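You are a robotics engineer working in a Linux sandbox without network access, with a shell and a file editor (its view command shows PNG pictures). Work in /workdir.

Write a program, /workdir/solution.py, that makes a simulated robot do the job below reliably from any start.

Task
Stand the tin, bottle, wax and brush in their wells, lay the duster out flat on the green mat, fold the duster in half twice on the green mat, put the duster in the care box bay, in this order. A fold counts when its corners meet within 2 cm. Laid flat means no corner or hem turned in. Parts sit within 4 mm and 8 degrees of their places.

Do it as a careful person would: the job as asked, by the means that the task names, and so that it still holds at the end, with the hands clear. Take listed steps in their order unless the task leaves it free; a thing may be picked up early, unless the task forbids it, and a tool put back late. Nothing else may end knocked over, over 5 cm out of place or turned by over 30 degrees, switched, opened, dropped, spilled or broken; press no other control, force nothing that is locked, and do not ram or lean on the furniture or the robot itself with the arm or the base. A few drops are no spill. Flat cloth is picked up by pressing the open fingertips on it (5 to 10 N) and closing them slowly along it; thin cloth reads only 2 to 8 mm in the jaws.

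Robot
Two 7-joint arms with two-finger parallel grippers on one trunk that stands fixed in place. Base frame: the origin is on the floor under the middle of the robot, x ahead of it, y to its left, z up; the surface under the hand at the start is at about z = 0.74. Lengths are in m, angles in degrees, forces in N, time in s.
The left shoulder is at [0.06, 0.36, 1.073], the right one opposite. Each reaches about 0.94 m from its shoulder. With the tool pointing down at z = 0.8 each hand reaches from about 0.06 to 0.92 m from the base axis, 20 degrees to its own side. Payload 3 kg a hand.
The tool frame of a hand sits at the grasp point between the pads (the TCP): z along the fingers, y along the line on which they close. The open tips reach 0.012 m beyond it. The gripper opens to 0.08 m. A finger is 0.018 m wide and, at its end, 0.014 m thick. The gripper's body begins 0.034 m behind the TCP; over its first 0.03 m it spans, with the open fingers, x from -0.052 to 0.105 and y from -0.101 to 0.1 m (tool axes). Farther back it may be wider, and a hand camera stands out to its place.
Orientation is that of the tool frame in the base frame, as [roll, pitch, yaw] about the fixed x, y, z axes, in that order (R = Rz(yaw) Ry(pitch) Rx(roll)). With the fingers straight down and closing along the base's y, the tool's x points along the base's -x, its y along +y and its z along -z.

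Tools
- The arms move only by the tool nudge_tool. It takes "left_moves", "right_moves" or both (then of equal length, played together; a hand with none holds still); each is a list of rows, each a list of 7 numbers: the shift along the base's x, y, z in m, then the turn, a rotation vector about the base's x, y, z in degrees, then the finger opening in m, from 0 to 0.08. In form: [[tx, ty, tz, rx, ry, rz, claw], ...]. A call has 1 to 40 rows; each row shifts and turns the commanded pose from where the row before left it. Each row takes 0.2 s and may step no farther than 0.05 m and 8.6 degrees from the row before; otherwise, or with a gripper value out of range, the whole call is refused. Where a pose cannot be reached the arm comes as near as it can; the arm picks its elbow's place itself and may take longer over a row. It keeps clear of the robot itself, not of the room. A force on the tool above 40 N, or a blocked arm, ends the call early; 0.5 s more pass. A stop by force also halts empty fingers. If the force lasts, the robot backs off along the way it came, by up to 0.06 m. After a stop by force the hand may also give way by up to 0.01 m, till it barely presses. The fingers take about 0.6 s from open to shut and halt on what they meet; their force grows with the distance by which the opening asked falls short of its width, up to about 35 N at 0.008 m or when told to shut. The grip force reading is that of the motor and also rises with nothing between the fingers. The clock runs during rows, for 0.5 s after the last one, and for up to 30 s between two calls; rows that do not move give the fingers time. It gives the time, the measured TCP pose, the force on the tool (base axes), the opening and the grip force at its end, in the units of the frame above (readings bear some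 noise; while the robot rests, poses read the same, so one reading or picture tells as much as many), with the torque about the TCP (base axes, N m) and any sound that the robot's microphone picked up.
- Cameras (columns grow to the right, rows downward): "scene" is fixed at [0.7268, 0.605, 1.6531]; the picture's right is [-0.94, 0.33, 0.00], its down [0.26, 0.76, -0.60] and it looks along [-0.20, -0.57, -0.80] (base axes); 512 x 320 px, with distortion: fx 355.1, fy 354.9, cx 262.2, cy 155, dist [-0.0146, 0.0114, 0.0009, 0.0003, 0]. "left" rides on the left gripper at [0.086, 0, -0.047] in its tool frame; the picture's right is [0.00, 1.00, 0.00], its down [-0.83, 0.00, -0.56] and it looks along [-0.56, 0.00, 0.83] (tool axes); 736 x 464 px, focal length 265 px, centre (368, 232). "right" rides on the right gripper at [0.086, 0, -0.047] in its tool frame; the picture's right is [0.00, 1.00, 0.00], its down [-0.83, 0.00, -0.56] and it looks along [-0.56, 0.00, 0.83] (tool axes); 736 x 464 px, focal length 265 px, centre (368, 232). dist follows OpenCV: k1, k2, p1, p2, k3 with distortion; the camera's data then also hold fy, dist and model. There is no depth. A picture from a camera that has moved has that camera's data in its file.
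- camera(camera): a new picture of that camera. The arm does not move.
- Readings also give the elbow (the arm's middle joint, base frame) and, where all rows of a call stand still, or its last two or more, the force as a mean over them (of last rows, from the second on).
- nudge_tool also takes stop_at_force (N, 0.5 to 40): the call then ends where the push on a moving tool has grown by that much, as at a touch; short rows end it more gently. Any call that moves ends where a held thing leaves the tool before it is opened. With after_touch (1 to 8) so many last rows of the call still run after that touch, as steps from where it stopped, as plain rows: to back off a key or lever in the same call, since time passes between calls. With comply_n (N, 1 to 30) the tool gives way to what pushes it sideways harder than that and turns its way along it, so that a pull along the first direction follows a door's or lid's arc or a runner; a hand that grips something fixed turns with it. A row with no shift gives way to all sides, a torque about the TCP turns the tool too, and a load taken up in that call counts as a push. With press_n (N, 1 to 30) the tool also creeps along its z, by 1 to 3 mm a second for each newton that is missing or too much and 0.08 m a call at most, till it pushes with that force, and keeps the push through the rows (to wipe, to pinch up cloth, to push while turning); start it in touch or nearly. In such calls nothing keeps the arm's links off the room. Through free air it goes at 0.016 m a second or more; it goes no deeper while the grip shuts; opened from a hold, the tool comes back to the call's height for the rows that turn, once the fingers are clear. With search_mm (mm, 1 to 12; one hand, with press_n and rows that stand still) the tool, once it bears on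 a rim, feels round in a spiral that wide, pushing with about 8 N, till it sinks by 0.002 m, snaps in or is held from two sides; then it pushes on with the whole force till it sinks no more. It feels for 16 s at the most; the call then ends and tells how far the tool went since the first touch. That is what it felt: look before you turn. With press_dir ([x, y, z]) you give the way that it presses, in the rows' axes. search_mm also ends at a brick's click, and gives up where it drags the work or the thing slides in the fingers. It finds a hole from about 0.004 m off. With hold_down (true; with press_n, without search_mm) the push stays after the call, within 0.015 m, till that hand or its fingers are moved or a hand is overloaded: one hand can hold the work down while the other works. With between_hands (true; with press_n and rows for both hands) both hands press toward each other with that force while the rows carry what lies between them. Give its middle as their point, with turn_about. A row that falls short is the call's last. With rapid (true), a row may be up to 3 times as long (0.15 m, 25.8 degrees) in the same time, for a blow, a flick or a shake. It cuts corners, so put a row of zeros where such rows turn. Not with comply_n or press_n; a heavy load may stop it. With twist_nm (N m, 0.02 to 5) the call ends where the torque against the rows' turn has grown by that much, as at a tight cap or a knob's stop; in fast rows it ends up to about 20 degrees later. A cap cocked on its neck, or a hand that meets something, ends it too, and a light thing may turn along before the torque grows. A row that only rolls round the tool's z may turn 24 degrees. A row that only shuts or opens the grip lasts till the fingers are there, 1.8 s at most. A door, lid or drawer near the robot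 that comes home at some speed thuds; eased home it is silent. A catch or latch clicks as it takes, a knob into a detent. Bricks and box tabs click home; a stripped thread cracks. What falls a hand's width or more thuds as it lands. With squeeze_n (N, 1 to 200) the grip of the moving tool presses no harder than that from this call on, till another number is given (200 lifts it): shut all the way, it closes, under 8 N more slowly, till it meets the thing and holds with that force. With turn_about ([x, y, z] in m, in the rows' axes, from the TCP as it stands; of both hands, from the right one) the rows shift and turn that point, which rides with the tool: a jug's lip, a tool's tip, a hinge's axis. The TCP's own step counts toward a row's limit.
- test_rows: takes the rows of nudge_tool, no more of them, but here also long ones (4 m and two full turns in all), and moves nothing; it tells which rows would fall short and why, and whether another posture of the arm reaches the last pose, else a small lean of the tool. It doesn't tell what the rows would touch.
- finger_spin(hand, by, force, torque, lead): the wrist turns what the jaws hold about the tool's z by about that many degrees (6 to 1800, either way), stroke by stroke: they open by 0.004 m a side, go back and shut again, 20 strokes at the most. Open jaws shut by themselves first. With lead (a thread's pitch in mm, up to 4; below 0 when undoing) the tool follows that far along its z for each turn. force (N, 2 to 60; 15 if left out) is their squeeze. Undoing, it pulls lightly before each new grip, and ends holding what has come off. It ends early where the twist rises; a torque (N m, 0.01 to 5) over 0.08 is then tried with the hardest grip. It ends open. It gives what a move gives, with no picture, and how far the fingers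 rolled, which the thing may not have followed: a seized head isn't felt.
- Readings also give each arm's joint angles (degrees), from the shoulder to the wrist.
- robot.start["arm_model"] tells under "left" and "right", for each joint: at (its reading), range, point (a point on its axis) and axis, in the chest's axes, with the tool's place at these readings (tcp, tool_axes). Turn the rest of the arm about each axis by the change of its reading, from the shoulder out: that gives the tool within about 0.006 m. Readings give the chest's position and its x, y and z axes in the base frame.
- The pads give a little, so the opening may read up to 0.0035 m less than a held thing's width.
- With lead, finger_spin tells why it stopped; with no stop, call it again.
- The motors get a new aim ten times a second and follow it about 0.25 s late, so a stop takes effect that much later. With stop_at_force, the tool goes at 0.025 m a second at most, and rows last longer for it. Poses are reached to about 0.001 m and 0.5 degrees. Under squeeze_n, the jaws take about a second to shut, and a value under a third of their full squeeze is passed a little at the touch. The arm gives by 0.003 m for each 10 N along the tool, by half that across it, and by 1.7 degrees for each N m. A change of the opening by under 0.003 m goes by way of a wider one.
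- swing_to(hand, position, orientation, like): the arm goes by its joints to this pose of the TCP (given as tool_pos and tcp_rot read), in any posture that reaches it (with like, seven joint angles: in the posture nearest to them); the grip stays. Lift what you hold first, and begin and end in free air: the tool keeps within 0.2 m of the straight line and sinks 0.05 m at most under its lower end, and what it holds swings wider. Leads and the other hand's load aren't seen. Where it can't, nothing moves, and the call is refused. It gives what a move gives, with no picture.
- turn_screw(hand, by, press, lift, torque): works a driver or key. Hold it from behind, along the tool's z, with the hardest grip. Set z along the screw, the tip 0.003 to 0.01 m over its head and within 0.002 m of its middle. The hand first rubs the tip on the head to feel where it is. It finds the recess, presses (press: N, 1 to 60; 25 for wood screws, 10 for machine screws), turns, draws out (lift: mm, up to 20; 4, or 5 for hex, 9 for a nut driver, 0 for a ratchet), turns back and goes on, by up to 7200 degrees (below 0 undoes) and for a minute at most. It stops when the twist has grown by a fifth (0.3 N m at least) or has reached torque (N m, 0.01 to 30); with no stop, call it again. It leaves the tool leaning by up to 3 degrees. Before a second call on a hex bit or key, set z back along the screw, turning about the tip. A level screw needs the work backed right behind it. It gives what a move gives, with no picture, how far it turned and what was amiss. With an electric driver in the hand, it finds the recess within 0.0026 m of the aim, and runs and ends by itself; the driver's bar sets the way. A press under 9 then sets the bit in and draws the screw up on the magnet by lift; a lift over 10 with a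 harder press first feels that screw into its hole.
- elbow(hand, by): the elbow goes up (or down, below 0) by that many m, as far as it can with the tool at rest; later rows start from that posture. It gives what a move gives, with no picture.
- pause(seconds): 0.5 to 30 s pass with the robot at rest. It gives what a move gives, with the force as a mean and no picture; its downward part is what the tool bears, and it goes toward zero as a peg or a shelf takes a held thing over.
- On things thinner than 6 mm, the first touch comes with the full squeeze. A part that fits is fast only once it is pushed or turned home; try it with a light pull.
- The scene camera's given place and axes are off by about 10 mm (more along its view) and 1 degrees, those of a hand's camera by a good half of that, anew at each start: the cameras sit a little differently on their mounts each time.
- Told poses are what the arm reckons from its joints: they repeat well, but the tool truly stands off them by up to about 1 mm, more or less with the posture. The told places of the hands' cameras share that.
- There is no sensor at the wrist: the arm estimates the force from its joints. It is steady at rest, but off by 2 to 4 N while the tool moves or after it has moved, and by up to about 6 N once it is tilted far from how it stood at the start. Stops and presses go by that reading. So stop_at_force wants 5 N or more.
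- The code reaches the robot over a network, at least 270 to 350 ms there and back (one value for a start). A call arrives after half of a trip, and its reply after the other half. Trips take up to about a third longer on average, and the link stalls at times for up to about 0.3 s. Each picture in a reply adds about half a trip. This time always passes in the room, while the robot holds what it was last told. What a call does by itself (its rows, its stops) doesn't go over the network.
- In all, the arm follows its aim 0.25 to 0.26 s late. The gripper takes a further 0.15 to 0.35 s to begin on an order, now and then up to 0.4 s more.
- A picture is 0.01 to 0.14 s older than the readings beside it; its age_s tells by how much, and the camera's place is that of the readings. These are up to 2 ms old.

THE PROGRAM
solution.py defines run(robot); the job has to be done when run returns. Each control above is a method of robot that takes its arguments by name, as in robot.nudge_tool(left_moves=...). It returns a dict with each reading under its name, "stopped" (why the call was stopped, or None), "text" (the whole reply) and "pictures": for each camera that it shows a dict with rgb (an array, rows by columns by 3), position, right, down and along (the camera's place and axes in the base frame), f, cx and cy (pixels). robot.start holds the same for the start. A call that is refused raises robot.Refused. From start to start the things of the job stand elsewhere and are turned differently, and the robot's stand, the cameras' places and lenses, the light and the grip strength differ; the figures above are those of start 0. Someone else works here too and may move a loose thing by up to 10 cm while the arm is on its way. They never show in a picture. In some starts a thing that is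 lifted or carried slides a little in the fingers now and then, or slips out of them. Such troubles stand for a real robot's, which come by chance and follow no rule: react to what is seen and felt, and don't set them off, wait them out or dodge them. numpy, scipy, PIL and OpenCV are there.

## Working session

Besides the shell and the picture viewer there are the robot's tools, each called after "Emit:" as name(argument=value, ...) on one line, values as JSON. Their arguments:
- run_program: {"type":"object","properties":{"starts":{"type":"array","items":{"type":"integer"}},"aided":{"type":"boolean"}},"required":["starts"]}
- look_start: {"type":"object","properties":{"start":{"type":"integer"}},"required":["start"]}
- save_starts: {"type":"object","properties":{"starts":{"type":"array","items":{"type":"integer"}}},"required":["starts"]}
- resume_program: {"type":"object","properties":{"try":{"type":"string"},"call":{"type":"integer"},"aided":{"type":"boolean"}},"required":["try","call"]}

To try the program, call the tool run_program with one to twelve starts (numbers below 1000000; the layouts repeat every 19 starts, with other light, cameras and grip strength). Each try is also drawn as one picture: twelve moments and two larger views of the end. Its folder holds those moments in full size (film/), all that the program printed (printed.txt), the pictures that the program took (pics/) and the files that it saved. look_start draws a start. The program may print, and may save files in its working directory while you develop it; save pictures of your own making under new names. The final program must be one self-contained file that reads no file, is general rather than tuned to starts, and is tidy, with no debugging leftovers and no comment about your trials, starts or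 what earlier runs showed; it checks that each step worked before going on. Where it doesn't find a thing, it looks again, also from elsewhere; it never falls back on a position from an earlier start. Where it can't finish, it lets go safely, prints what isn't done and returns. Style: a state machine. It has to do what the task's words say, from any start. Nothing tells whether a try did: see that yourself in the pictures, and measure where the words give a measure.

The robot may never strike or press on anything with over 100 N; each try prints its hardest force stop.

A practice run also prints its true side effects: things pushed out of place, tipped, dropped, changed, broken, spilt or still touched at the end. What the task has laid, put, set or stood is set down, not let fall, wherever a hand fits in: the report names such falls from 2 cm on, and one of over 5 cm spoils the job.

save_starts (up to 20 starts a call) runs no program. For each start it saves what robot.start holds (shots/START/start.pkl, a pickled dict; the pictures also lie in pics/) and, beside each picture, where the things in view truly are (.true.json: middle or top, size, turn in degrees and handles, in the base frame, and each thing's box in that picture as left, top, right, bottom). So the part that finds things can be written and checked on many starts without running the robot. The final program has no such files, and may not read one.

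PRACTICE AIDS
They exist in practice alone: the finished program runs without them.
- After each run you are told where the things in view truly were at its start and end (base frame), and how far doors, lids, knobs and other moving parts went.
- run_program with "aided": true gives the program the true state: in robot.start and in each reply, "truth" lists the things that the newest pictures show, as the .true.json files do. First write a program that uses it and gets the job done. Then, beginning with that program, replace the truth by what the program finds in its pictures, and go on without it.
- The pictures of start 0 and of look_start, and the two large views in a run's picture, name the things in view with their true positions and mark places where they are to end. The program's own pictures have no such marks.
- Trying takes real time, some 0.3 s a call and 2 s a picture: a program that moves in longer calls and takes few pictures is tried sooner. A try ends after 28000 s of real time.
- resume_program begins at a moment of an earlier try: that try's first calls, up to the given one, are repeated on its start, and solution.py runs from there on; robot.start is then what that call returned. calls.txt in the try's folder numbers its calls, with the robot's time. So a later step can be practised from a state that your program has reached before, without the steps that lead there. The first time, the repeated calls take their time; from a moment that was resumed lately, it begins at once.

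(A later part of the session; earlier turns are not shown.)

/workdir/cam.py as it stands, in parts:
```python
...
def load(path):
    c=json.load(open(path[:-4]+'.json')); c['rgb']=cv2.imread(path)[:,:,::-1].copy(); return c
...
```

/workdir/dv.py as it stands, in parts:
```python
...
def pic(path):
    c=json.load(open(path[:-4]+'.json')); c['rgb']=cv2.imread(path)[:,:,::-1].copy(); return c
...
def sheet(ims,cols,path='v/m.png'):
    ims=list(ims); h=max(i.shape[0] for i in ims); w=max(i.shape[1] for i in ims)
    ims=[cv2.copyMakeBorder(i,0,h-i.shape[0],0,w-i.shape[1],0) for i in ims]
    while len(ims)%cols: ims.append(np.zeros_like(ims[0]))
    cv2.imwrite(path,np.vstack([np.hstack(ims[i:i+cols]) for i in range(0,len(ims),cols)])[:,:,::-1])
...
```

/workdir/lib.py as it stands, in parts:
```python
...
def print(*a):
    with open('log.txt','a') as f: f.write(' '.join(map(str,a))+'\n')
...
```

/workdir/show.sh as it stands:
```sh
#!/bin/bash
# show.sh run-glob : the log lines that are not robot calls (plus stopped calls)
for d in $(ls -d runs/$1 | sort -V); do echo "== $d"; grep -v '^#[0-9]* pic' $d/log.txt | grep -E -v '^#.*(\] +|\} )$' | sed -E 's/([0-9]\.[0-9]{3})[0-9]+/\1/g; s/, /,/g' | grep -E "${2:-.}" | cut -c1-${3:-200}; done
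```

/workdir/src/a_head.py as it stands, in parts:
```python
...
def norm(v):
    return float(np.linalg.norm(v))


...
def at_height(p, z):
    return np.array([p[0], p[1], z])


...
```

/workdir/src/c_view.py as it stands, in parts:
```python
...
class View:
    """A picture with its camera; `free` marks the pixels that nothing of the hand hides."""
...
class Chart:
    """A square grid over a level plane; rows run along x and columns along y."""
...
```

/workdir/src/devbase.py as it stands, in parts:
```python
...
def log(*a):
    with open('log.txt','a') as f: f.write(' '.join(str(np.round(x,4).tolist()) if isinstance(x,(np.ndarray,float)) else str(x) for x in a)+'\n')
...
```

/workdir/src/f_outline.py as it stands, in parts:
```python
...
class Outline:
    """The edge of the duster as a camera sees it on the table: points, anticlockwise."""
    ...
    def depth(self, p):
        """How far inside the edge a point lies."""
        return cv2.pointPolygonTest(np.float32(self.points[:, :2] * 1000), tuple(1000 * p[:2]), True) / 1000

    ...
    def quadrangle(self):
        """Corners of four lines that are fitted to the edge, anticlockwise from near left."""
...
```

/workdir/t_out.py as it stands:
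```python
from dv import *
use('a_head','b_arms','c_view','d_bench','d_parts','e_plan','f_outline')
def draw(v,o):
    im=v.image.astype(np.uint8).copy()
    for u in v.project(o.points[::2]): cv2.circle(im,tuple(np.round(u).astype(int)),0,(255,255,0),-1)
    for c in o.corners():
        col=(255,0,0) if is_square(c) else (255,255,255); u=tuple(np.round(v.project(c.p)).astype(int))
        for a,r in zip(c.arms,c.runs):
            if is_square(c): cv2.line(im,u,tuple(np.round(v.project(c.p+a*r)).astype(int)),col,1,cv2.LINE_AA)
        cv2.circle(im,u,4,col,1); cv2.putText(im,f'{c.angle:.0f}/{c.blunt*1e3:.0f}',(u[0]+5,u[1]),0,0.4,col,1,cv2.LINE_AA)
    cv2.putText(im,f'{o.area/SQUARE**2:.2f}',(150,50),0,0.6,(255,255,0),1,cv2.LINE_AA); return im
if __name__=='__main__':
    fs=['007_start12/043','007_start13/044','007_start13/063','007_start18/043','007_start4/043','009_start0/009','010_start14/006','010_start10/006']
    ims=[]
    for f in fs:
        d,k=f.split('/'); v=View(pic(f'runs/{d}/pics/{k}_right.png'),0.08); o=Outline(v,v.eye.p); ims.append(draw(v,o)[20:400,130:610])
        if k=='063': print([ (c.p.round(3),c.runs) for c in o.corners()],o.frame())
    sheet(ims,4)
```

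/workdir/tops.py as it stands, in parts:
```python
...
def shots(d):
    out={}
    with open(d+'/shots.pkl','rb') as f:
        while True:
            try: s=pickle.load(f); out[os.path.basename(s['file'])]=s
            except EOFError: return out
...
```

View /workdir/v/m.png

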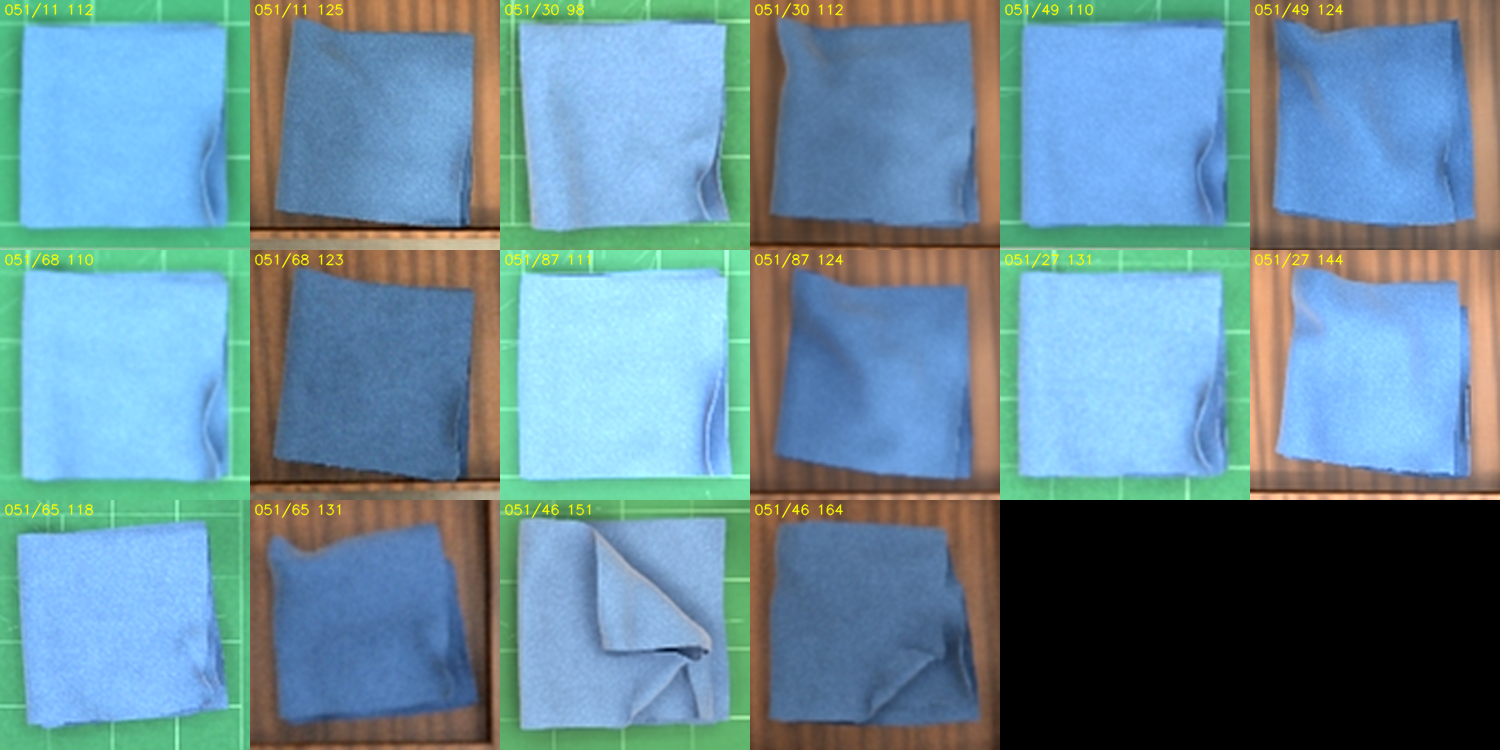

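```bash
cd /workdir; cat dv.py tops.py; sed -n '/^class View/,/^def /p' src/c_view.py | head -150; sed -n '/^class Chart/,/^def /p' src/c_view.py
```

```text
# dev helpers: exec the source modules, load saved pictures
import json,glob,pickle,os,sys,cv2,numpy as np
def use(*names,g=None):
    g=g if g is not None else sys._getframe(1).f_globals
    for n in names: exec(compile(open(f'/workdir/src/{n}.py').read(),f'/workdir/src/{n}.py','exec'),g)
def pic(path):
    c=json.load(open(path[:-4]+'.json')); c['rgb']=cv2.imread(path)[:,:,::-1].copy(); return c
def files(d): return [x for x in sorted(glob.glob(d+'/pics/*.png')) if 'scene' not in x]
def sheet(ims,cols,path='v/m.png'):
    ims=list(ims); h=max(i.shape[0] for i in ims); w=max(i.shape[1] for i in ims)
    ims=[cv2.copyMakeBorder(i,0,h-i.shape[0],0,w-i.shape[1],0) for i in ims]
    while len(ims)%cols: ims.append(np.zeros_like(ims[0]))
    cv2.imwrite(path,np.vstack([np.hstack(ims[i:i+cols]) for i in range(0,len(ims),cols)])[:,:,::-1])
def load_run(d,g):
    """calibrated views of a run: dict file number -> (view, following log lines)"""
    import re
    fs=files(d); jaw={'left':0.08,'right':0.08}; info={}; cur=None
    for l in open(d+'/log.txt'):
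        m=re.match(r'#\d+ t=\S+ r=\S+ (\w+) .* w (\S+) q',l)
        if m: jaw[m[1]]=float(m[2]); cur=None
        m=re.search(r'pic .*?(\d+_(\w+)\.png)',l)
        if m and m[2]!='scene': cur=m[1]; info[cur]=[jaw[m[2]],'']
        elif cur: info[cur][1]+=l
    cache=d+'/cal.pkl'
    S={h:[g['View'](pic(f),0.08) for f in fs if h in os.path.basename(f)][:3] for h in ('left','right')} if not os.path.exists(cache) else None
    if S:
        al=S['left']+S['right']; mat,box,E,q=g['calibrate'](S,g['find_mat'](al)[1],g['find_box'](al)[1])
        pickle.dump((tuple(mat),tuple(box),E,{h:S[h][2].cast for h in S}),open(cache,'wb'))
    mat,box,E,C=pickle.load(open(cache,'rb'))
    def view(name):
        h=name[4:-4] if name[3]=='_' else name[5:-4]
        return g['View'](pic(d+'/pics/'+name),info[name][0],E[h],C[h])
    return g['Pose'](*mat),g['Pose'](*box),info,view
# tops.py run-glob cols scale : the top views of the duster with outlines and true corners
from t_out import *
import re,time
def shots(d):
    out={}
    with open(d+'/shots.pkl','rb') as f:
        while True:
            try: s=pickle.load(f); out[os.path.basename(s['file'])]=s
            except EOFError: return out
def views(d,tag='outline'):
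    E,C,mat,box=pickle.load(open(d+'/cal.dev','rb')); S=shots(d); L=open(d+'/log.txt').read().split('\n')
    for i,l in enumerate(L):
        m=re.search(r'pic (\d+_(left|right)\.png)',l)
        if m and re.match(tag,L[i+1]):
            act=next((x for x in L[i+2:i+5] if x.startswith('ACT')),'')
            yield m[1],View(pic(d+'/pics/'+m[1]),S[m[1]]['jaw'],E[m[2]],C[m[2]]),S[m[1]]['truth'].get('duster'),act,Pose(*mat)
if __name__=='__main__':
    ims=[]; cols=int(sys.argv[2]); sc=float(sys.argv[3]); sel=sys.argv[4] if len(sys.argv)>4 else ':'
    for d in sorted(sum([glob.glob('runs/'+g) for g in sys.argv[1].split(',')],[]),key=lambda s:int(s.split('start')[-1])):
        row=[]
        for name,v,t,act,mat in eval('list(views(d))['+sel+']'):
            try: im=draw(v,Outline(v,mat.p-[0.1,0,-0.003],0.42))
            except Setback: im=v.image.astype(np.uint8)
            for c in (t['own_corners'] if t else []): cv2.drawMarker(im,tuple(np.round(v.project(np.array(c))).astype(int)),(255,0,255),1,6)
            for x,y in re.findall(r'\[(-?[\d.]+), ?(-?[\d.]+)\]',act): cv2.circle(im,tuple(np.round(v.project(np.array([float(x),float(y),0.745]))).astype(int)),7,(0,0,0),2)
            c=np.round(v.project(mat.p)).astype(int); x0,y0=np.clip(c[0]-165,0,736-330),np.clip(c[1]-140,0,464-290)
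            im=im[y0:y0+290,x0:x0+330].copy(); cv2.putText(im,f"{d.split('start')[-1]}/{name[:3]} {act[4:8]} {t['lies_open'] if t else ''}",(4,283),0,0.6,(255,255,0),2,cv2.LINE_AA)
            row.append(cv2.resize(im,None,fx=sc,fy=sc,interpolation=cv2.INTER_AREA))
        ims+=row
    sheet(ims,cols); print(len(ims))
class View:
    """A picture with its camera; `free` marks the pixels that nothing of the hand hides."""

    def __init__(self, picture, jaw=None, error=np.zeros(6), cast=None):
        self.image = cv2.GaussianBlur(picture["rgb"].astype(np.float32), (0, 0), 0.7)
        self.told = Pose(np.array(picture["position"], float), Rotation.from_matrix(
            np.array([picture[k] for k in ("right", "down", "along")], float).T).as_matrix())
        self.eye = self.corrected(error).eye
        self.focal = np.array([picture["f"], picture.get("fy", picture["f"])])
        self.centre = np.array([picture["cx"], picture["cy"]]) - 0.5
        self.free = np.zeros(self.image.shape[:2], np.float32)
        self.free[2:-2, 2:-2] = 1
        if jaw is not None:
            self._hide_fingers(jaw)
        self._balance(cast)

    def _balance(self, cast):
        """Take out the camera's colour cast and exposure, by the grey of the table."""
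        red, green, blue = cv2.split(np.log(self.image + 4))
        self.colour = cv2.merge([red - green, green - blue, green])
        uv = np.stack(np.meshgrid(np.arange(0.0, red.shape[1], 4),
                                  np.arange(0.0, red.shape[0], 4)), -1)
        x, y, _ = self.on_level(uv, TABLE_Z).transpose(2, 0, 1)
        on_bench = (abs(x - 0.75) < 0.3) & (abs(y) < 0.6) & (self.free[::4, ::4] > 0)
        seen = np.vstack([self.colour[::4, ::4][on_bench], [[0.04, 0.1, 4.9]] * 50])
        if cast is None:
            casts, tree = lattice((-0.16, -0.1), (0.24, 0.3), (21, 21)), cKDTree(seen[::3, :2])
            votes = sum(tree.query_ball_point(casts + offset, 0.035, return_length=True) ** 0.5
                        for offset in (0, COLOURS["mat"][0][:2]))
            cast = casts[np.argmax(votes)]
            for window in (0.05, 0.04):
                near = np.linalg.norm(seen[:, :2] - cast, axis=1) < window
                cast = np.median(np.vstack([seen[near, :2], cast]), 0)
        plain = np.minimum(*[np.linalg.norm(seen[:, :2] - cast - COLOURS[name][0][:2], axis=1)
                             for name in ("pale", "mat")]) < 0.08
        plain[-50:] = True
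        self.cast = cast
        self.colour -= np.float32([*cast, np.median(seen[plain, 2])])
        self._likeness = {}

    def likeness(self, paint):
        """How much each pixel looks like one of the named COLOURS, from 0 to 1."""
        if paint not in self._likeness:
            distance = np.min([cv2.transform(((self.colour - mean) / scatter) ** 2, np.ones((1, 3)))
                               for mean, scatter in np.float32([COLOURS[n] for n in paint.split()])], 0)
            self._likeness[paint] = 1 / (1 + (distance / 6) ** 2)
        return self._likeness[paint]

    def blueness(self):
        """Above zero on the duster, below on the mat, the table and the box."""
        return -self.colour[..., 1] - 0.1 + np.minimum(0, -self.colour[..., 0] - 0.05)

    def _hide_fingers(self, jaw):
        tip = box_corners((-0.012, -0.002, -0.012), (0.011, 0.016, 0.013))
        root = box_corners((-0.013, 0.0, -0.042), (0.013, 0.028, -0.012))
        for side, block in itertools.product((1, -1), (tip, root)):
            local = ((block + [0, jaw / 2, 0]) * [1, side, 1] - CAMERA_AT) @ CAMERA_AXES.T
            self.hide(placed(self.told, local))

    def hide(self, points):
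        uv = np.clip(self.project(points), -2000, 2000).astype(np.int32)
        cv2.fillConvexPoly(self.free, cv2.convexHull(uv), 0)

    def corrected(self, error):
        """The same picture from a camera that is off by a shift and a turn in its own axes."""
        view = copy.copy(self)
        view.eye = Pose(placed(self.told, error[:3]), self.told.R @ turn(error[3:]))
        return view

    def project(self, points):
        local = (points - self.eye.p) @ self.eye.R
        return self.centre + self.focal * local[..., :2] / np.maximum(local[..., 2:], 1e-3)

    def on_level(self, uv, z):
        """The points at height z that these pixels show."""
        rays = np.concatenate([(uv - self.centre) / self.focal, np.ones_like(uv[..., :1])], -1)
        rays = rays @ self.eye.R.T
        return self.eye.p + rays * (z - self.eye.p[2]) / np.minimum(rays[..., 2:], -1e-3)


class Chart:
    """A square grid over a level plane; rows run along x and columns along y."""

    def __init__(self, middle, half, cell):
        self.cell = cell
        self.low = np.array(middle, float) - [half, half, 0]
        self.size = int(round(2 * half / cell)) + 1
        self.points = self.place(np.stack(np.meshgrid(*[np.arange(self.size)] * 2), -1))

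    def place(self, uv):
        uv = np.asarray(uv, float)
        return self.low + self.cell * np.stack([uv[..., 1], uv[..., 0], 0 * uv[..., 0]], -1)

    def draw(self, view, image):
        """The image of a view laid on this grid, and where that view sees the grid."""
        uv = np.clip(view.project(self.points), -10, 2000)
        return sample(image, uv), sample(view.free, uv) > 0.99

    def merge(self, views, image_of):
        """The mean over the views that see each cell."""
        drawn = [self.draw(view, image_of(view)) for view in views]
        count = sum(seen for _, seen in drawn)
        return (sum(image * seen for image, seen in drawn) / np.maximum(count, 1)).astype(np.float32)


# ------------------------------------------------------------------ fitting outlines

# The cue is "ridge" for a thin bright line, else the paint that ends at the edge, if any.
Edges = namedtuple("Edges", "view points tangents cue")


def lines(*ends, gap=0.004):
class Chart:
    """A square grid over a level plane; rows run along x and columns along y."""

    def __init__(self, middle, half, cell):
        self.cell = cell
        self.low = np.array(middle, float) - [half, half, 0]
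        self.size = int(round(2 * half / cell)) + 1
        self.points = self.place(np.stack(np.meshgrid(*[np.arange(self.size)] * 2), -1))

    def place(self, uv):
        uv = np.asarray(uv, float)
        return self.low + self.cell * np.stack([uv[..., 1], uv[..., 0], 0 * uv[..., 0]], -1)

    def draw(self, view, image):
        """The image of a view laid on this grid, and where that view sees the grid."""
        uv = np.clip(view.project(self.points), -10, 2000)
        return sample(image, uv), sample(view.free, uv) > 0.99

    def merge(self, views, image_of):
        """The mean over the views that see each cell."""
        drawn = [self.draw(view, image_of(view)) for view in views]
        count = sum(seen for _, seen in drawn)
        return (sum(image * seen for image, seen in drawn) / np.maximum(count, 1)).astype(np.float32)


# ------------------------------------------------------------------ fitting outlines

# The cue is "ridge" for a thin bright line, else the paint that ends at the edge, if any.
Edges = namedtuple("Edges", "view points tangents cue")


def lines(*ends, gap=0.004):
```

```bash
cd /workdir; cat t_out.py | head -12; cat > ds.py <<'EOF'
# data set of top views after folds: features against the true corner spread
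from tops import *
np.set_printoptions(suppress=True,linewidth=200)
T=lambda l:np.array(eval(re.search(r'\[\[.*\]\]',l)[0]))*1e3
rows=[]
for d in sorted(glob.glob('runs/0[345]*_start*')):
    if int(d[5:8])<33 or not os.path.exists(d+'/shots.pkl') or not os.path.exists(d+'/log.txt'): continue
    L=open(d+'/log.txt').read().split('\n')
    cal=d+'/cal.dev'
    if not os.path.exists(cal): continue
    E,C,mat,box=pickle.load(open(cal,'rb')); S=shots(d); name=None; act=''; seen=set()
    if mat is None: continue
    for i,l in enumerate(L):
        m=re.search(r'pic (\d+_(left|right)\.png)',l)
        if m: name,h=m[1],m[2]
        if l.startswith('ACT'): act=l.split()[1]
        if l.startswith('sides') and name and name not in seen and S.get(name,{}).get('truth',{}).get('duster'):
            k=int(l[6]); seen.add(name)
            if k==0 and not any(x.startswith(('ACT fold1','skew')) for x in L[i+1:i+3]): continue
            v=View(pic(d+'/pics/'+name),S[name]['jaw'],E[h],C[h]); c=np.array(S[name]['truth']['duster']['own_corners'])*1e3
            z=0.749 if act=='stow' else 0.743
            try: o=Outline(v,at_height(c.mean(0)/1e3,z),0.3)
            except Setback: continue
            ch=Chart(o.middle,0.17,0.001); im,_=ch.draw(v,np.log(v.image.sum(2)+12))
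            ring=o.quadrangle()
            rows.append(dict(d=d[5:],name=name,k=k,act=act,c=c,im=im.astype(np.float16),pts=o.points,mid=o.middle,ring=ring,area=o.area,gaps=[-o.depth(p) for p in ring],top=S[name]['truth']['duster']['top_z']))
pickle.dump(rows,open('ds.pkl','wb')); print(len(rows),[sum(r['k']==k for r in rows) for k in range(3)])
EOF
time python3 ds.py
```

```text
from dv import *
use('a_head','b_arms','c_view','d_bench','d_parts','e_plan','f_outline')
def draw(v,o):
    im=v.image.astype(np.uint8).copy()
    for u in v.project(o.points[::2]): cv2.circle(im,tuple(np.round(u).astype(int)),0,(255,255,0),-1)
    for c in o.corners():
        col=(255,0,0) if is_square(c) else (255,255,255); u=tuple(np.round(v.project(c.p)).astype(int))
        for a,r in zip(c.arms,c.runs):
            if is_square(c): cv2.line(im,u,tuple(np.round(v.project(c.p+a*r)).astype(int)),col,1,cv2.LINE_AA)
        cv2.circle(im,u,4,col,1); cv2.putText(im,f'{c.angle:.0f}/{c.blunt*1e3:.0f}',(u[0]+5,u[1]),0,0.4,col,1,cv2.LINE_AA)
    cv2.putText(im,f'{o.area/SQUARE**2:.2f}',(150,50),0,0.6,(255,255,0),1,cv2.LINE_AA); return im
if __name__=='__main__':
176 [35, 54, 87]
real	0m14.913s
user	0m12.769s
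sys	0m1.451s
```

```bash
cd /workdir; cat > ds2.py <<'EOF'
from t_out import *
np.set_printoptions(suppress=True,linewidth=200)
R=pickle.load(open('ds.pkl','rb')); K=int(sys.argv[1]); out=[]
for r in R:
    if r['k']!=K or r['act']!={1:'fold1',2:'fold2',0:r['act']}[K]: continue
    c=r['c']; D=np.linalg.norm(c[:,None,:2]-c[:,:2],axis=2)
    e=np.sort(D.ravel())[7] if K==1 else D.max()
    ring=r['ring']; sides=np.linalg.norm(ring-np.roll(ring,-1,0),axis=1)*1e3-298/np.array([(1,1),(1,2),(2,2)][K]*2)
    ch=Chart(r['mid'],0.17,0.001); mask=np.zeros((ch.size,)*2,np.uint8)
    cv2.fillPoly(mask,[np.int32((r['pts']-ch.low)[:,1::-1]/0.001)],1); dist=cv2.distanceTransform(mask,cv2.DIST_L2,3)
    im=cv2.GaussianBlur(r['im'].astype(np.float32),(0,0),1.5); g=np.hypot(*np.gradient(im))
    r['e'],r['sides'],r['g'],r['dist']=e,sides,g,dist
    r['rough']=[int((g[dist>m]>t).sum()) for m,t in ((9,0.012),(22,0.012),(22,0.02))]; out.append(r)
out.sort(key=lambda r:r['e']); ims=[]
for i,r in enumerate(out):
    print(i,r['d'].replace('_start','/').ljust(8),'%3d'%r['e'],np.round(r['sides']).astype(int),np.round(np.array(r['gaps'])*1e3).astype(int),r['rough'])
    im=r['im'].astype(np.float32); im=np.clip(150+(im-np.median(im[r['dist']>5]))*400,0,255).astype(np.uint8)[::-1,::-1]
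    im=im[80:-80] if K==1 else im[75:-75,75:-75]
    im=cv2.cvtColor(cv2.resize(im,None,fx=0.72,fy=0.72,interpolation=cv2.INTER_AREA) if K==1 else im,cv2.COLOR_GRAY2RGB); cv2.putText(im,'%d: %d'%(i,r['e']),(20,30),0,0.5,(255,0,0),2); ims.append(im)
sheet(ims,6 if K==1 else 8)
EOF
python3 ds2.py 1
```

```text
0 045/55     4 [-4 -2 -6  1] [5 0 0 1] [14, 0, 0]
1 051/30     4 [-1  0 -3  0] [2 5 0 0] [3, 2, 0]
2 044/40     4 [-1 -2 -6  1] [ 7  1  1 -2] [339, 0, 0]
3 042/15     5 [ 0  0 -7  2] [8 4 1 0] [0, 0, 0]
4 042/14     5 [ 1 -1 -6  1] [8 2 2 0] [47, 1, 0]
5 044/46     5 [ 1  0 -5 -1] [ 4  4  2 -1] [8, 6, 0]
6 044/49     7 [-2 -3 -5  0] [ 1 -1  0  0] [87, 2, 0]
7 051/68     7 [ 1  0 -3  0] [ 4  3  2 -1] [6, 0, 0]
8 051/11     7 [ 3  0 -3  0] [ 6  4  3 -1] [0, 0, 0]
9 044/49     7 [ 4  1 -7 -1] [9 6 1 0] [0, 0, 0]
10 051/49     7 [-1 -1 -5 -1] [ 5  4  1 -1] [1, 1, 0]
11 051/87     8 [ 1 -1 -9 -1] [4 4 0 0] [9, 0, 0]
12 051/27     8 [-6 -1  0 -1] [4 3 4 0] [610, 1, 0]
13 044/46     8 [ 0 -1 -3 -1] [10  8 -1  2] [932, 58, 34]
14 044/45     8 [ 3 -1 -4 -1] [2 8 0 0] [14, 0, 0]
15 045/30     8 [-1 -1 -7 -5] [ 7  9 -1 -2] [155, 14, 0]
16 044/50     9 [ 1 -1 -5 -4] [9 4 0 0] [2, 0, 0]
17 051/65    11 [-1 -1 -5 -3] [ 5  2  4 -1] [281, 1, 0]
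18 044/38    12 [ 3 -2 -4  0] [ 2  4 -1  1] [83, 36, 0]
19 045/36    13 [ 5 -2 -8 -2] [ 7  4  1 -1] [0, 0, 0]
20 042/3     15 [  1   1 -10  -5] [5 6 1 9] [327, 1, 0]
21 042/7     17 [ 6 -1 -8 -3] [9 4 0 0] [22, 8, 0]
22 045/68    20 [-1 -1 -2 -1] [5 6 0 3] [0, 0, 0]
23 045/64    22 [ 6  1 -6  1] [ 5  6 -2  0] [71, 0, 0]
24 042/8     23 [ 9 -3 -1  2] [ 6 12  2  1] [142, 0, 0]
25 045/34    25 [ 9 -4 -3 -2] [12 15  4 -1] [181, 7, 0]
26 045/27    31 [  6 -10   7   5] [ 5 13 14  3] [392, 28, 0]
27 042/6     32 [  1   2   3 -18] [ 4 14  1 10] [1053, 962, 318]
28 045/65    34 [  2 -11  -3   4] [4 9 7 2] [332, 109, 0]
29 044/47    39 [  9  -4   4 -12] [12 12  8  2] [1481, 834, 104]
30 044/40    42 [ 7  3 -4 -7] [8 7 2 0] [312, 17, 0]
31 044/50    44 [ 7 -8 -8 -1] [11  6 -1  5] [3400, 2115, 667]
32 051/46    60 [-1  1  2 -9] [ 7  7 -1  8] [714, 568, 16]
```

View /workdir/v/m.png

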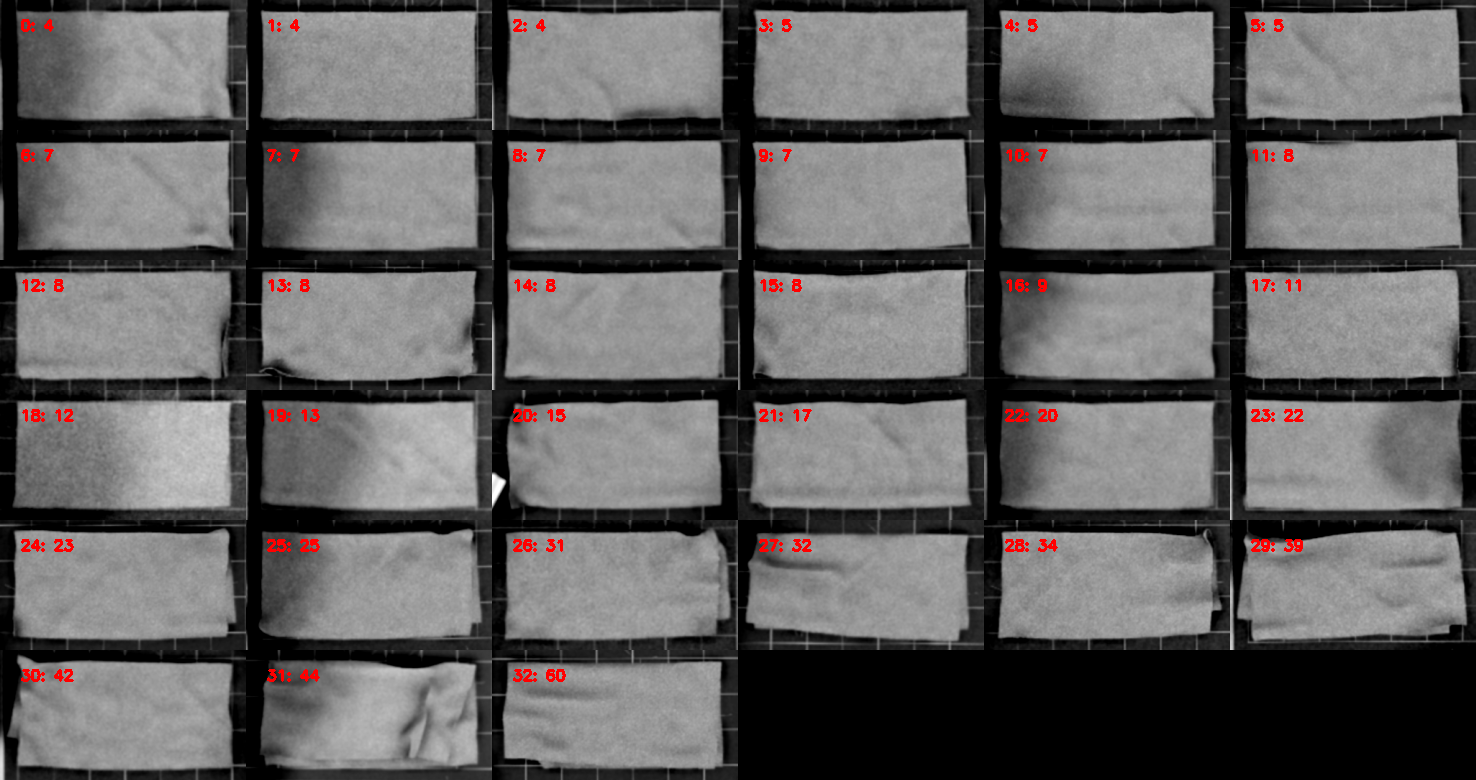

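```bash
cd /workdir; python3 ds2.py 2
```

```text
0 044/46     7 [  9  31  13 -11] [5 9 7 7] [3179, 1525, 220]
1 050/55     8 [ 2  2 -1  0] [4 1 2 3] [651, 30, 4]
2 044/40     9 [-6 12  7  4] [7 6 3 6] [3175, 1277, 150]
3 042/14     9 [2 4 2 1] [4 4 5 3] [805, 55, 3]
4 037/17    10 [5 1 2 2] [4 4 4 3] [393, 44, 0]
5 038/17    10 [6 0 0 2] [5 4 2 3] [342, 1, 0]
6 051/11    11 [6 4 2 1] [4 3 5 3] [904, 187, 0]
7 049/55    11 [1 4 1 2] [3 4 3 3] [576, 44, 3]
8 035/17    11 [ 4 -2  1  3] [4 4 2 3] [676, 35, 0]
9 044/50    11 [-1 13  9 -3] [12 10  2  7] [3651, 2054, 840]
10 034/17    13 [ 5 -2  2  4] [4 7 3 4] [421, 64, 0]
11 036/17    14 [ 3 -1  1  3] [3 6 4 3] [679, 62, 2]
12 051/27    14 [4 1 0 1] [3 5 3 3] [1188, 321, 188]
13 045/36    14 [ 5  9 -3  1] [ 4 10  3  5] [5140, 3944, 2117]
14 051/49    15 [5 4 0 0] [4 3 3 2] [1174, 339, 163]
15 051/68    15 [1 3 0 2] [3 5 4 3] [969, 184, 25]
16 044/49    15 [  5  25  16 -11] [ 4  5 11  7] [4448, 2594, 811]
17 051/87    16 [5 2 1 1] [4 0 6 3] [997, 161, 63]
18 051/30    17 [-11  -1   4   3] [3 0 5 2] [742, 138, 0]
19 042/7     17 [ 7 -1 -1  2] [6 3 1 3] [714, 11, 0]
20 045/55    19 [ 2  1 -3  4] [5 3 1 6] [6223, 4376, 2482]
21 044/46    20 [-4 22 17  5] [24  6  8 10] [6507, 3305, 1260]
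22 051/65    20 [ 8 -1 -2  1] [5 3 2 2] [641, 141, 3]
23 044/45    20 [13 18 10 -7] [4 8 2 8] [7732, 5347, 3193]
24 042/3     22 [ 4 -1 -1  5] [6 5 2 5] [2021, 840, 530]
25 054/49    23 [ 5 -1  1  0] [4 2 2 2] [5910, 4188, 2094]
26 053/49    28 [  7  10 -10   0] [4 7 1 3] [6066, 4510, 2469]
27 045/30    28 [12  0 -1  4] [6 5 4 2] [1636, 112, 41]
28 044/38    28 [ 4 21 18  3] [-5 14  8  9] [7933, 4410, 1929]
29 033/17    33 [18 -4  1  4] [6 6 3 4] [1046, 241, 120]
30 045/65    34 [  9  -4 -13   2] [ 4  6 -3  5] [5720, 3977, 2412]
31 042/6     34 [  4  -4 -11  -3] [ 8 15  2  4] [4094, 1318, 352]
32 045/64    35 [0 0 4 7] [ 6  5 12  4] [371, 29, 0]
33 044/47    36 [ 9 15 24  9] [-5 12 12 15] [6846, 3331, 2005]
34 045/68    39 [10  3 -4  3] [5 5 2 2] [4472, 3179, 1479]
35 044/50    40 [-9 39 12  0] [12  7 11  5] [7204, 3550, 1867]
36 044/40    43 [ 15  10  12 -18] [-5 11  2 12] [11093, 7290, 4255]
37 042/15    45 [-1 -3  0  4] [5 1 2 3] [345, 26, 0]
38 047/55    49 [-27  -9  14  -4] [11 14  6 21] [261, 47, 0]
39 044/49    50 [-3 28  5  4] [22  9  3  6] [3403, 1404, 219]
40 052/49    52 [  4  14 -15   4] [ 3 11  0  3] [5525, 3753, 2310]
41 051/46    82 [ 3 -2 -2  2] [3 4 0 3] [5706, 4044, 2662]
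42 048/55    96 [ 23   9  19 -27] [ 1 45 15 11] [3083, 1262, 382]
43 046/55   146 [28  0 26 11] [12  7 21 41] [2764, 1304, 685]
44 042/8    205 [ 74   6 -55  38] [13 13  4 -3] [6592, 4136, 2074]
45 045/27   227 [100   1  22   4] [ 7 13 11 14] [4704, 3314, 1568]
46 045/34   231 [ 95   6 -58  49] [ 4 17  6 -3] [5136, 3145, 1674]
```

View /workdir/v/m.png

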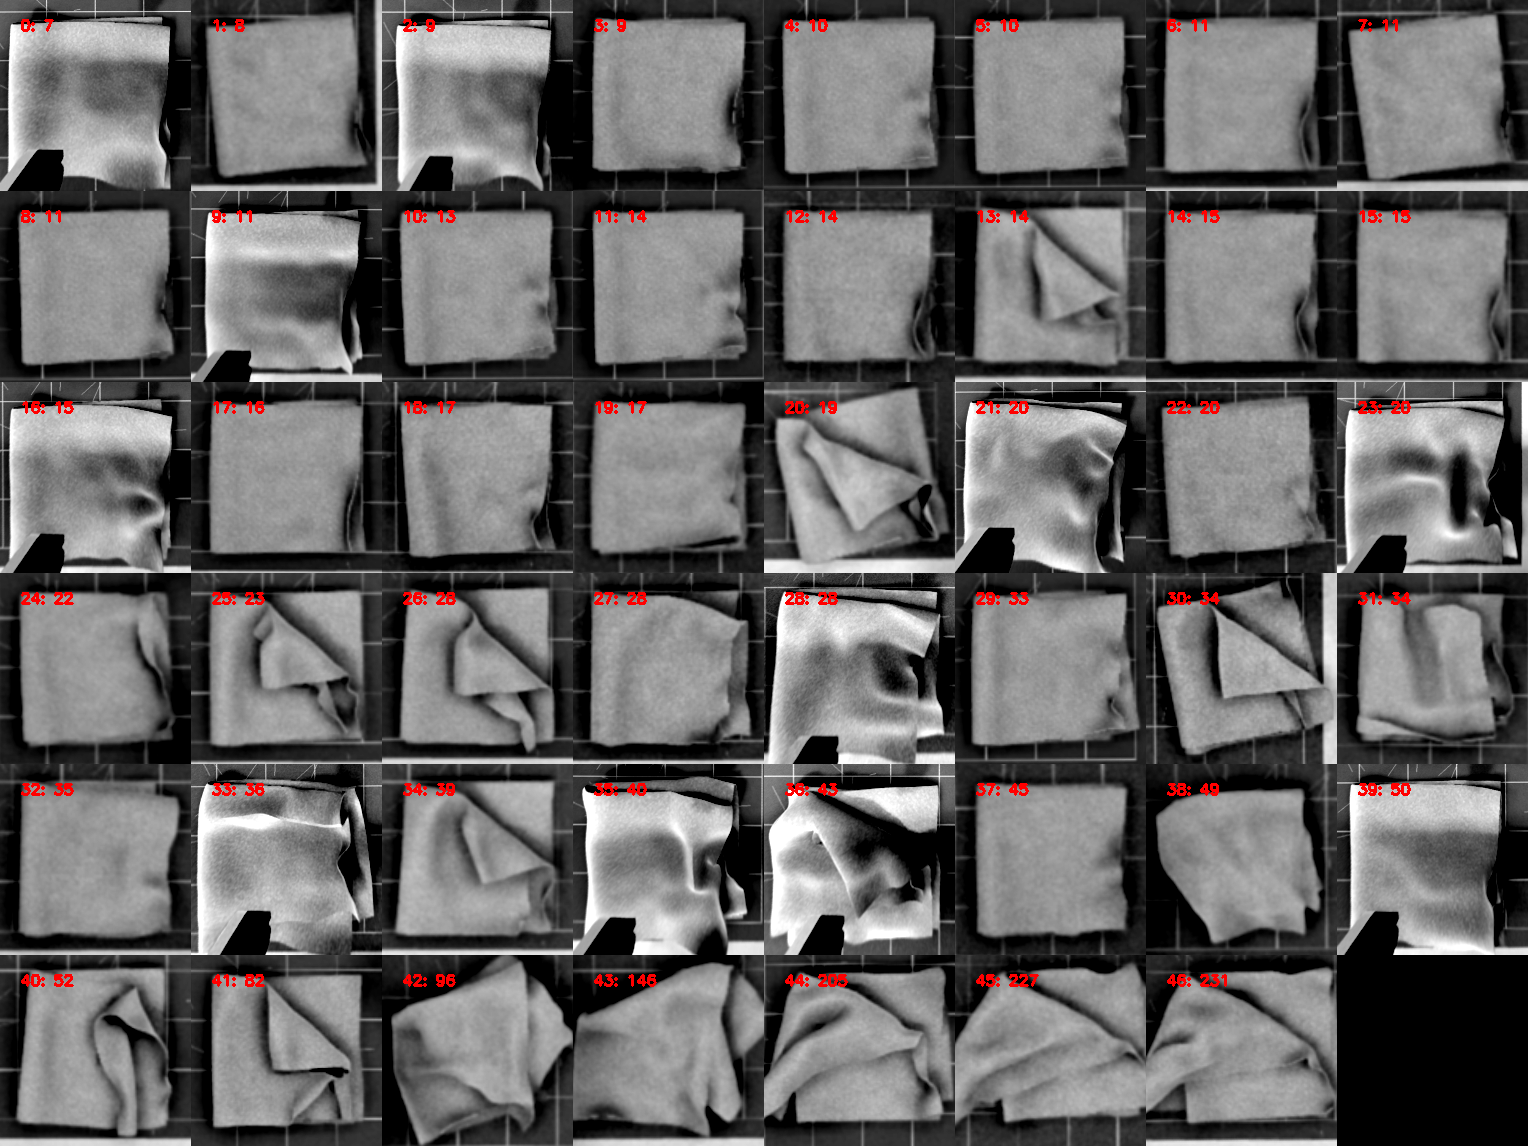

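```bash
cd /workdir; python3 tops.py '051_start34,051_start36,051_start55,051_start66' 6 0.75 '0:6'; ./show.sh '051_start[356][456]' 'ACT|SETB|taut|pinched|foot' 70 | grep -A22 -E "start(34|36|55|66)" | head -90
```

```text
22
== runs/051_start34
ACT tip [0.614,-0.107] [0.762,-0.244] 0.31
pinched [2.9,0.0] ['right']
SETBACK the fingers did not take up the cloth
ACT tip [0.602,-0.118] [0.695,-0.292] 0.28
pinched [2.9,3.2] ['right']
taut 0.238 True [-2.1,-3.1,-0.4] [0.0,3.6,0.8]
foot -0.203 0.027 0.0
ACT tip [0.612,-0.113] [0.770,-0.277] 0.341
pinched [1.8,2.9] ['left']
taut 0.266 True [-0.8,-4.6,-0.4] [-0.9,4.0,0.1]
foot -0.203 0.024 0.0
ACT tip [0.760,-0.037] [0.578,-0.116] 0.33
pinched [3.6,3.6] ['left']
taut 0.185 True [0.1,-7.9,-1.1] [-0.7,8.2,0.4]
foot -0.203 0.027 0.0
== runs/051_start36
ACT tip [0.673,-0.085] [0.726,-0.246] 0.266
pinched [2.2,2.7] ['right']
taut 0.340 True [-0.1,-6.0,-0.5] [-1.3,5.8,-0.2]
foot -0.203 -0.012 0.0
ACT hem [0.555,-0.125] [0.659,-0.291] 0.463
pinched [2.4,3.1] ['left','right']
foot -0.173 0.062 0.0
ACT tip [0.593,0.006] [0.751,-0.207] 0.342
pinched [2.7,4.899] ['right']
taut 0.355 True [-0.1,-4.4,-1.3] [-0.6,4.1,1.0]
foot -0.203 -0.019 0.0
ACT tip [0.545,-0.192] [0.704,-0.348] 0.313
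pinched [3.6,2.0] ['left']
taut 0.242 True [-0.4,-1.8,-1.0] [-1.1,1.6,2.0]
foot -0.203 0.027 0.0
== runs/051_start55
ACT tip [0.673,-0.087] [0.728,-0.248] 0.267
pinched [2.0,2.4] ['right']
taut 0.333 True [1.4,-6.5,1.2] [0.0,6.7,0.9]
foot -0.203 -0.008 0.0
ACT hem [0.701,0.002] [0.557,-0.153] 0.525
pinched [3.1,7.5] ['left','right']
SETBACK the fingers did not take up the cloth
ACT tip [0.529,-0.149] [0.726,-0.264] 0.358
pinched [7.5,7.5] ['left']
taut 0.254 True [3.1,-3.3,1.2] [-0.6,2.7,0.4]
foot -0.203 0.027 0.0
ACT hem [0.734,-0.017] [0.566,-0.055] 0.475
pinched [2.4,2.0] ['left','right']
foot -0.173 0.009 0.0
ACT tip [0.569,-0.086] [0.798,-0.228] 0.303
pinched [3.4,3.1] []
taut 0.307 True [2.4,-5.3,-0.7] [-0.1,3.1,0.0]
foot -0.203 0.004 0.0
== runs/051_start65
ACT tip [0.538,-0.096] [0.603,-0.247] 0.263
pinched [2.0,0.0] []
SETBACK the fingers did not take up the cloth
--
== runs/051_start66
ACT drag [0.682,-0.206]
pinched [2.5] []
ACT tip [0.477,-0.219] [0.639,-0.272] 0.282
pinched [3.4,2.5] ['left','right']
taut 0.176 True [0.8,-4.4,-2.0] [2.3,3.2,0.1]
foot -0.218 0.027 0.0
ACT tip [0.513,-0.241] [0.731,-0.336] 0.324
pinched [5.3,2.5] ['left','right']
taut 0.277 True [0.5,-4.5,-2.4] [0.5,2.5,-0.2]
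foot -0.203 0.019 0.0
ACT hem [0.604,-0.138] [0.557,-0.309] 0.464
pinched [3.1,2.2] ['left','right']
foot -0.23 0.011 0.0
ACT hem [0.488,-0.149] [0.466,-0.322] 0.458
pinched [2.5,2.5] ['left','right']
foot -0.23 0.010 0.0
```

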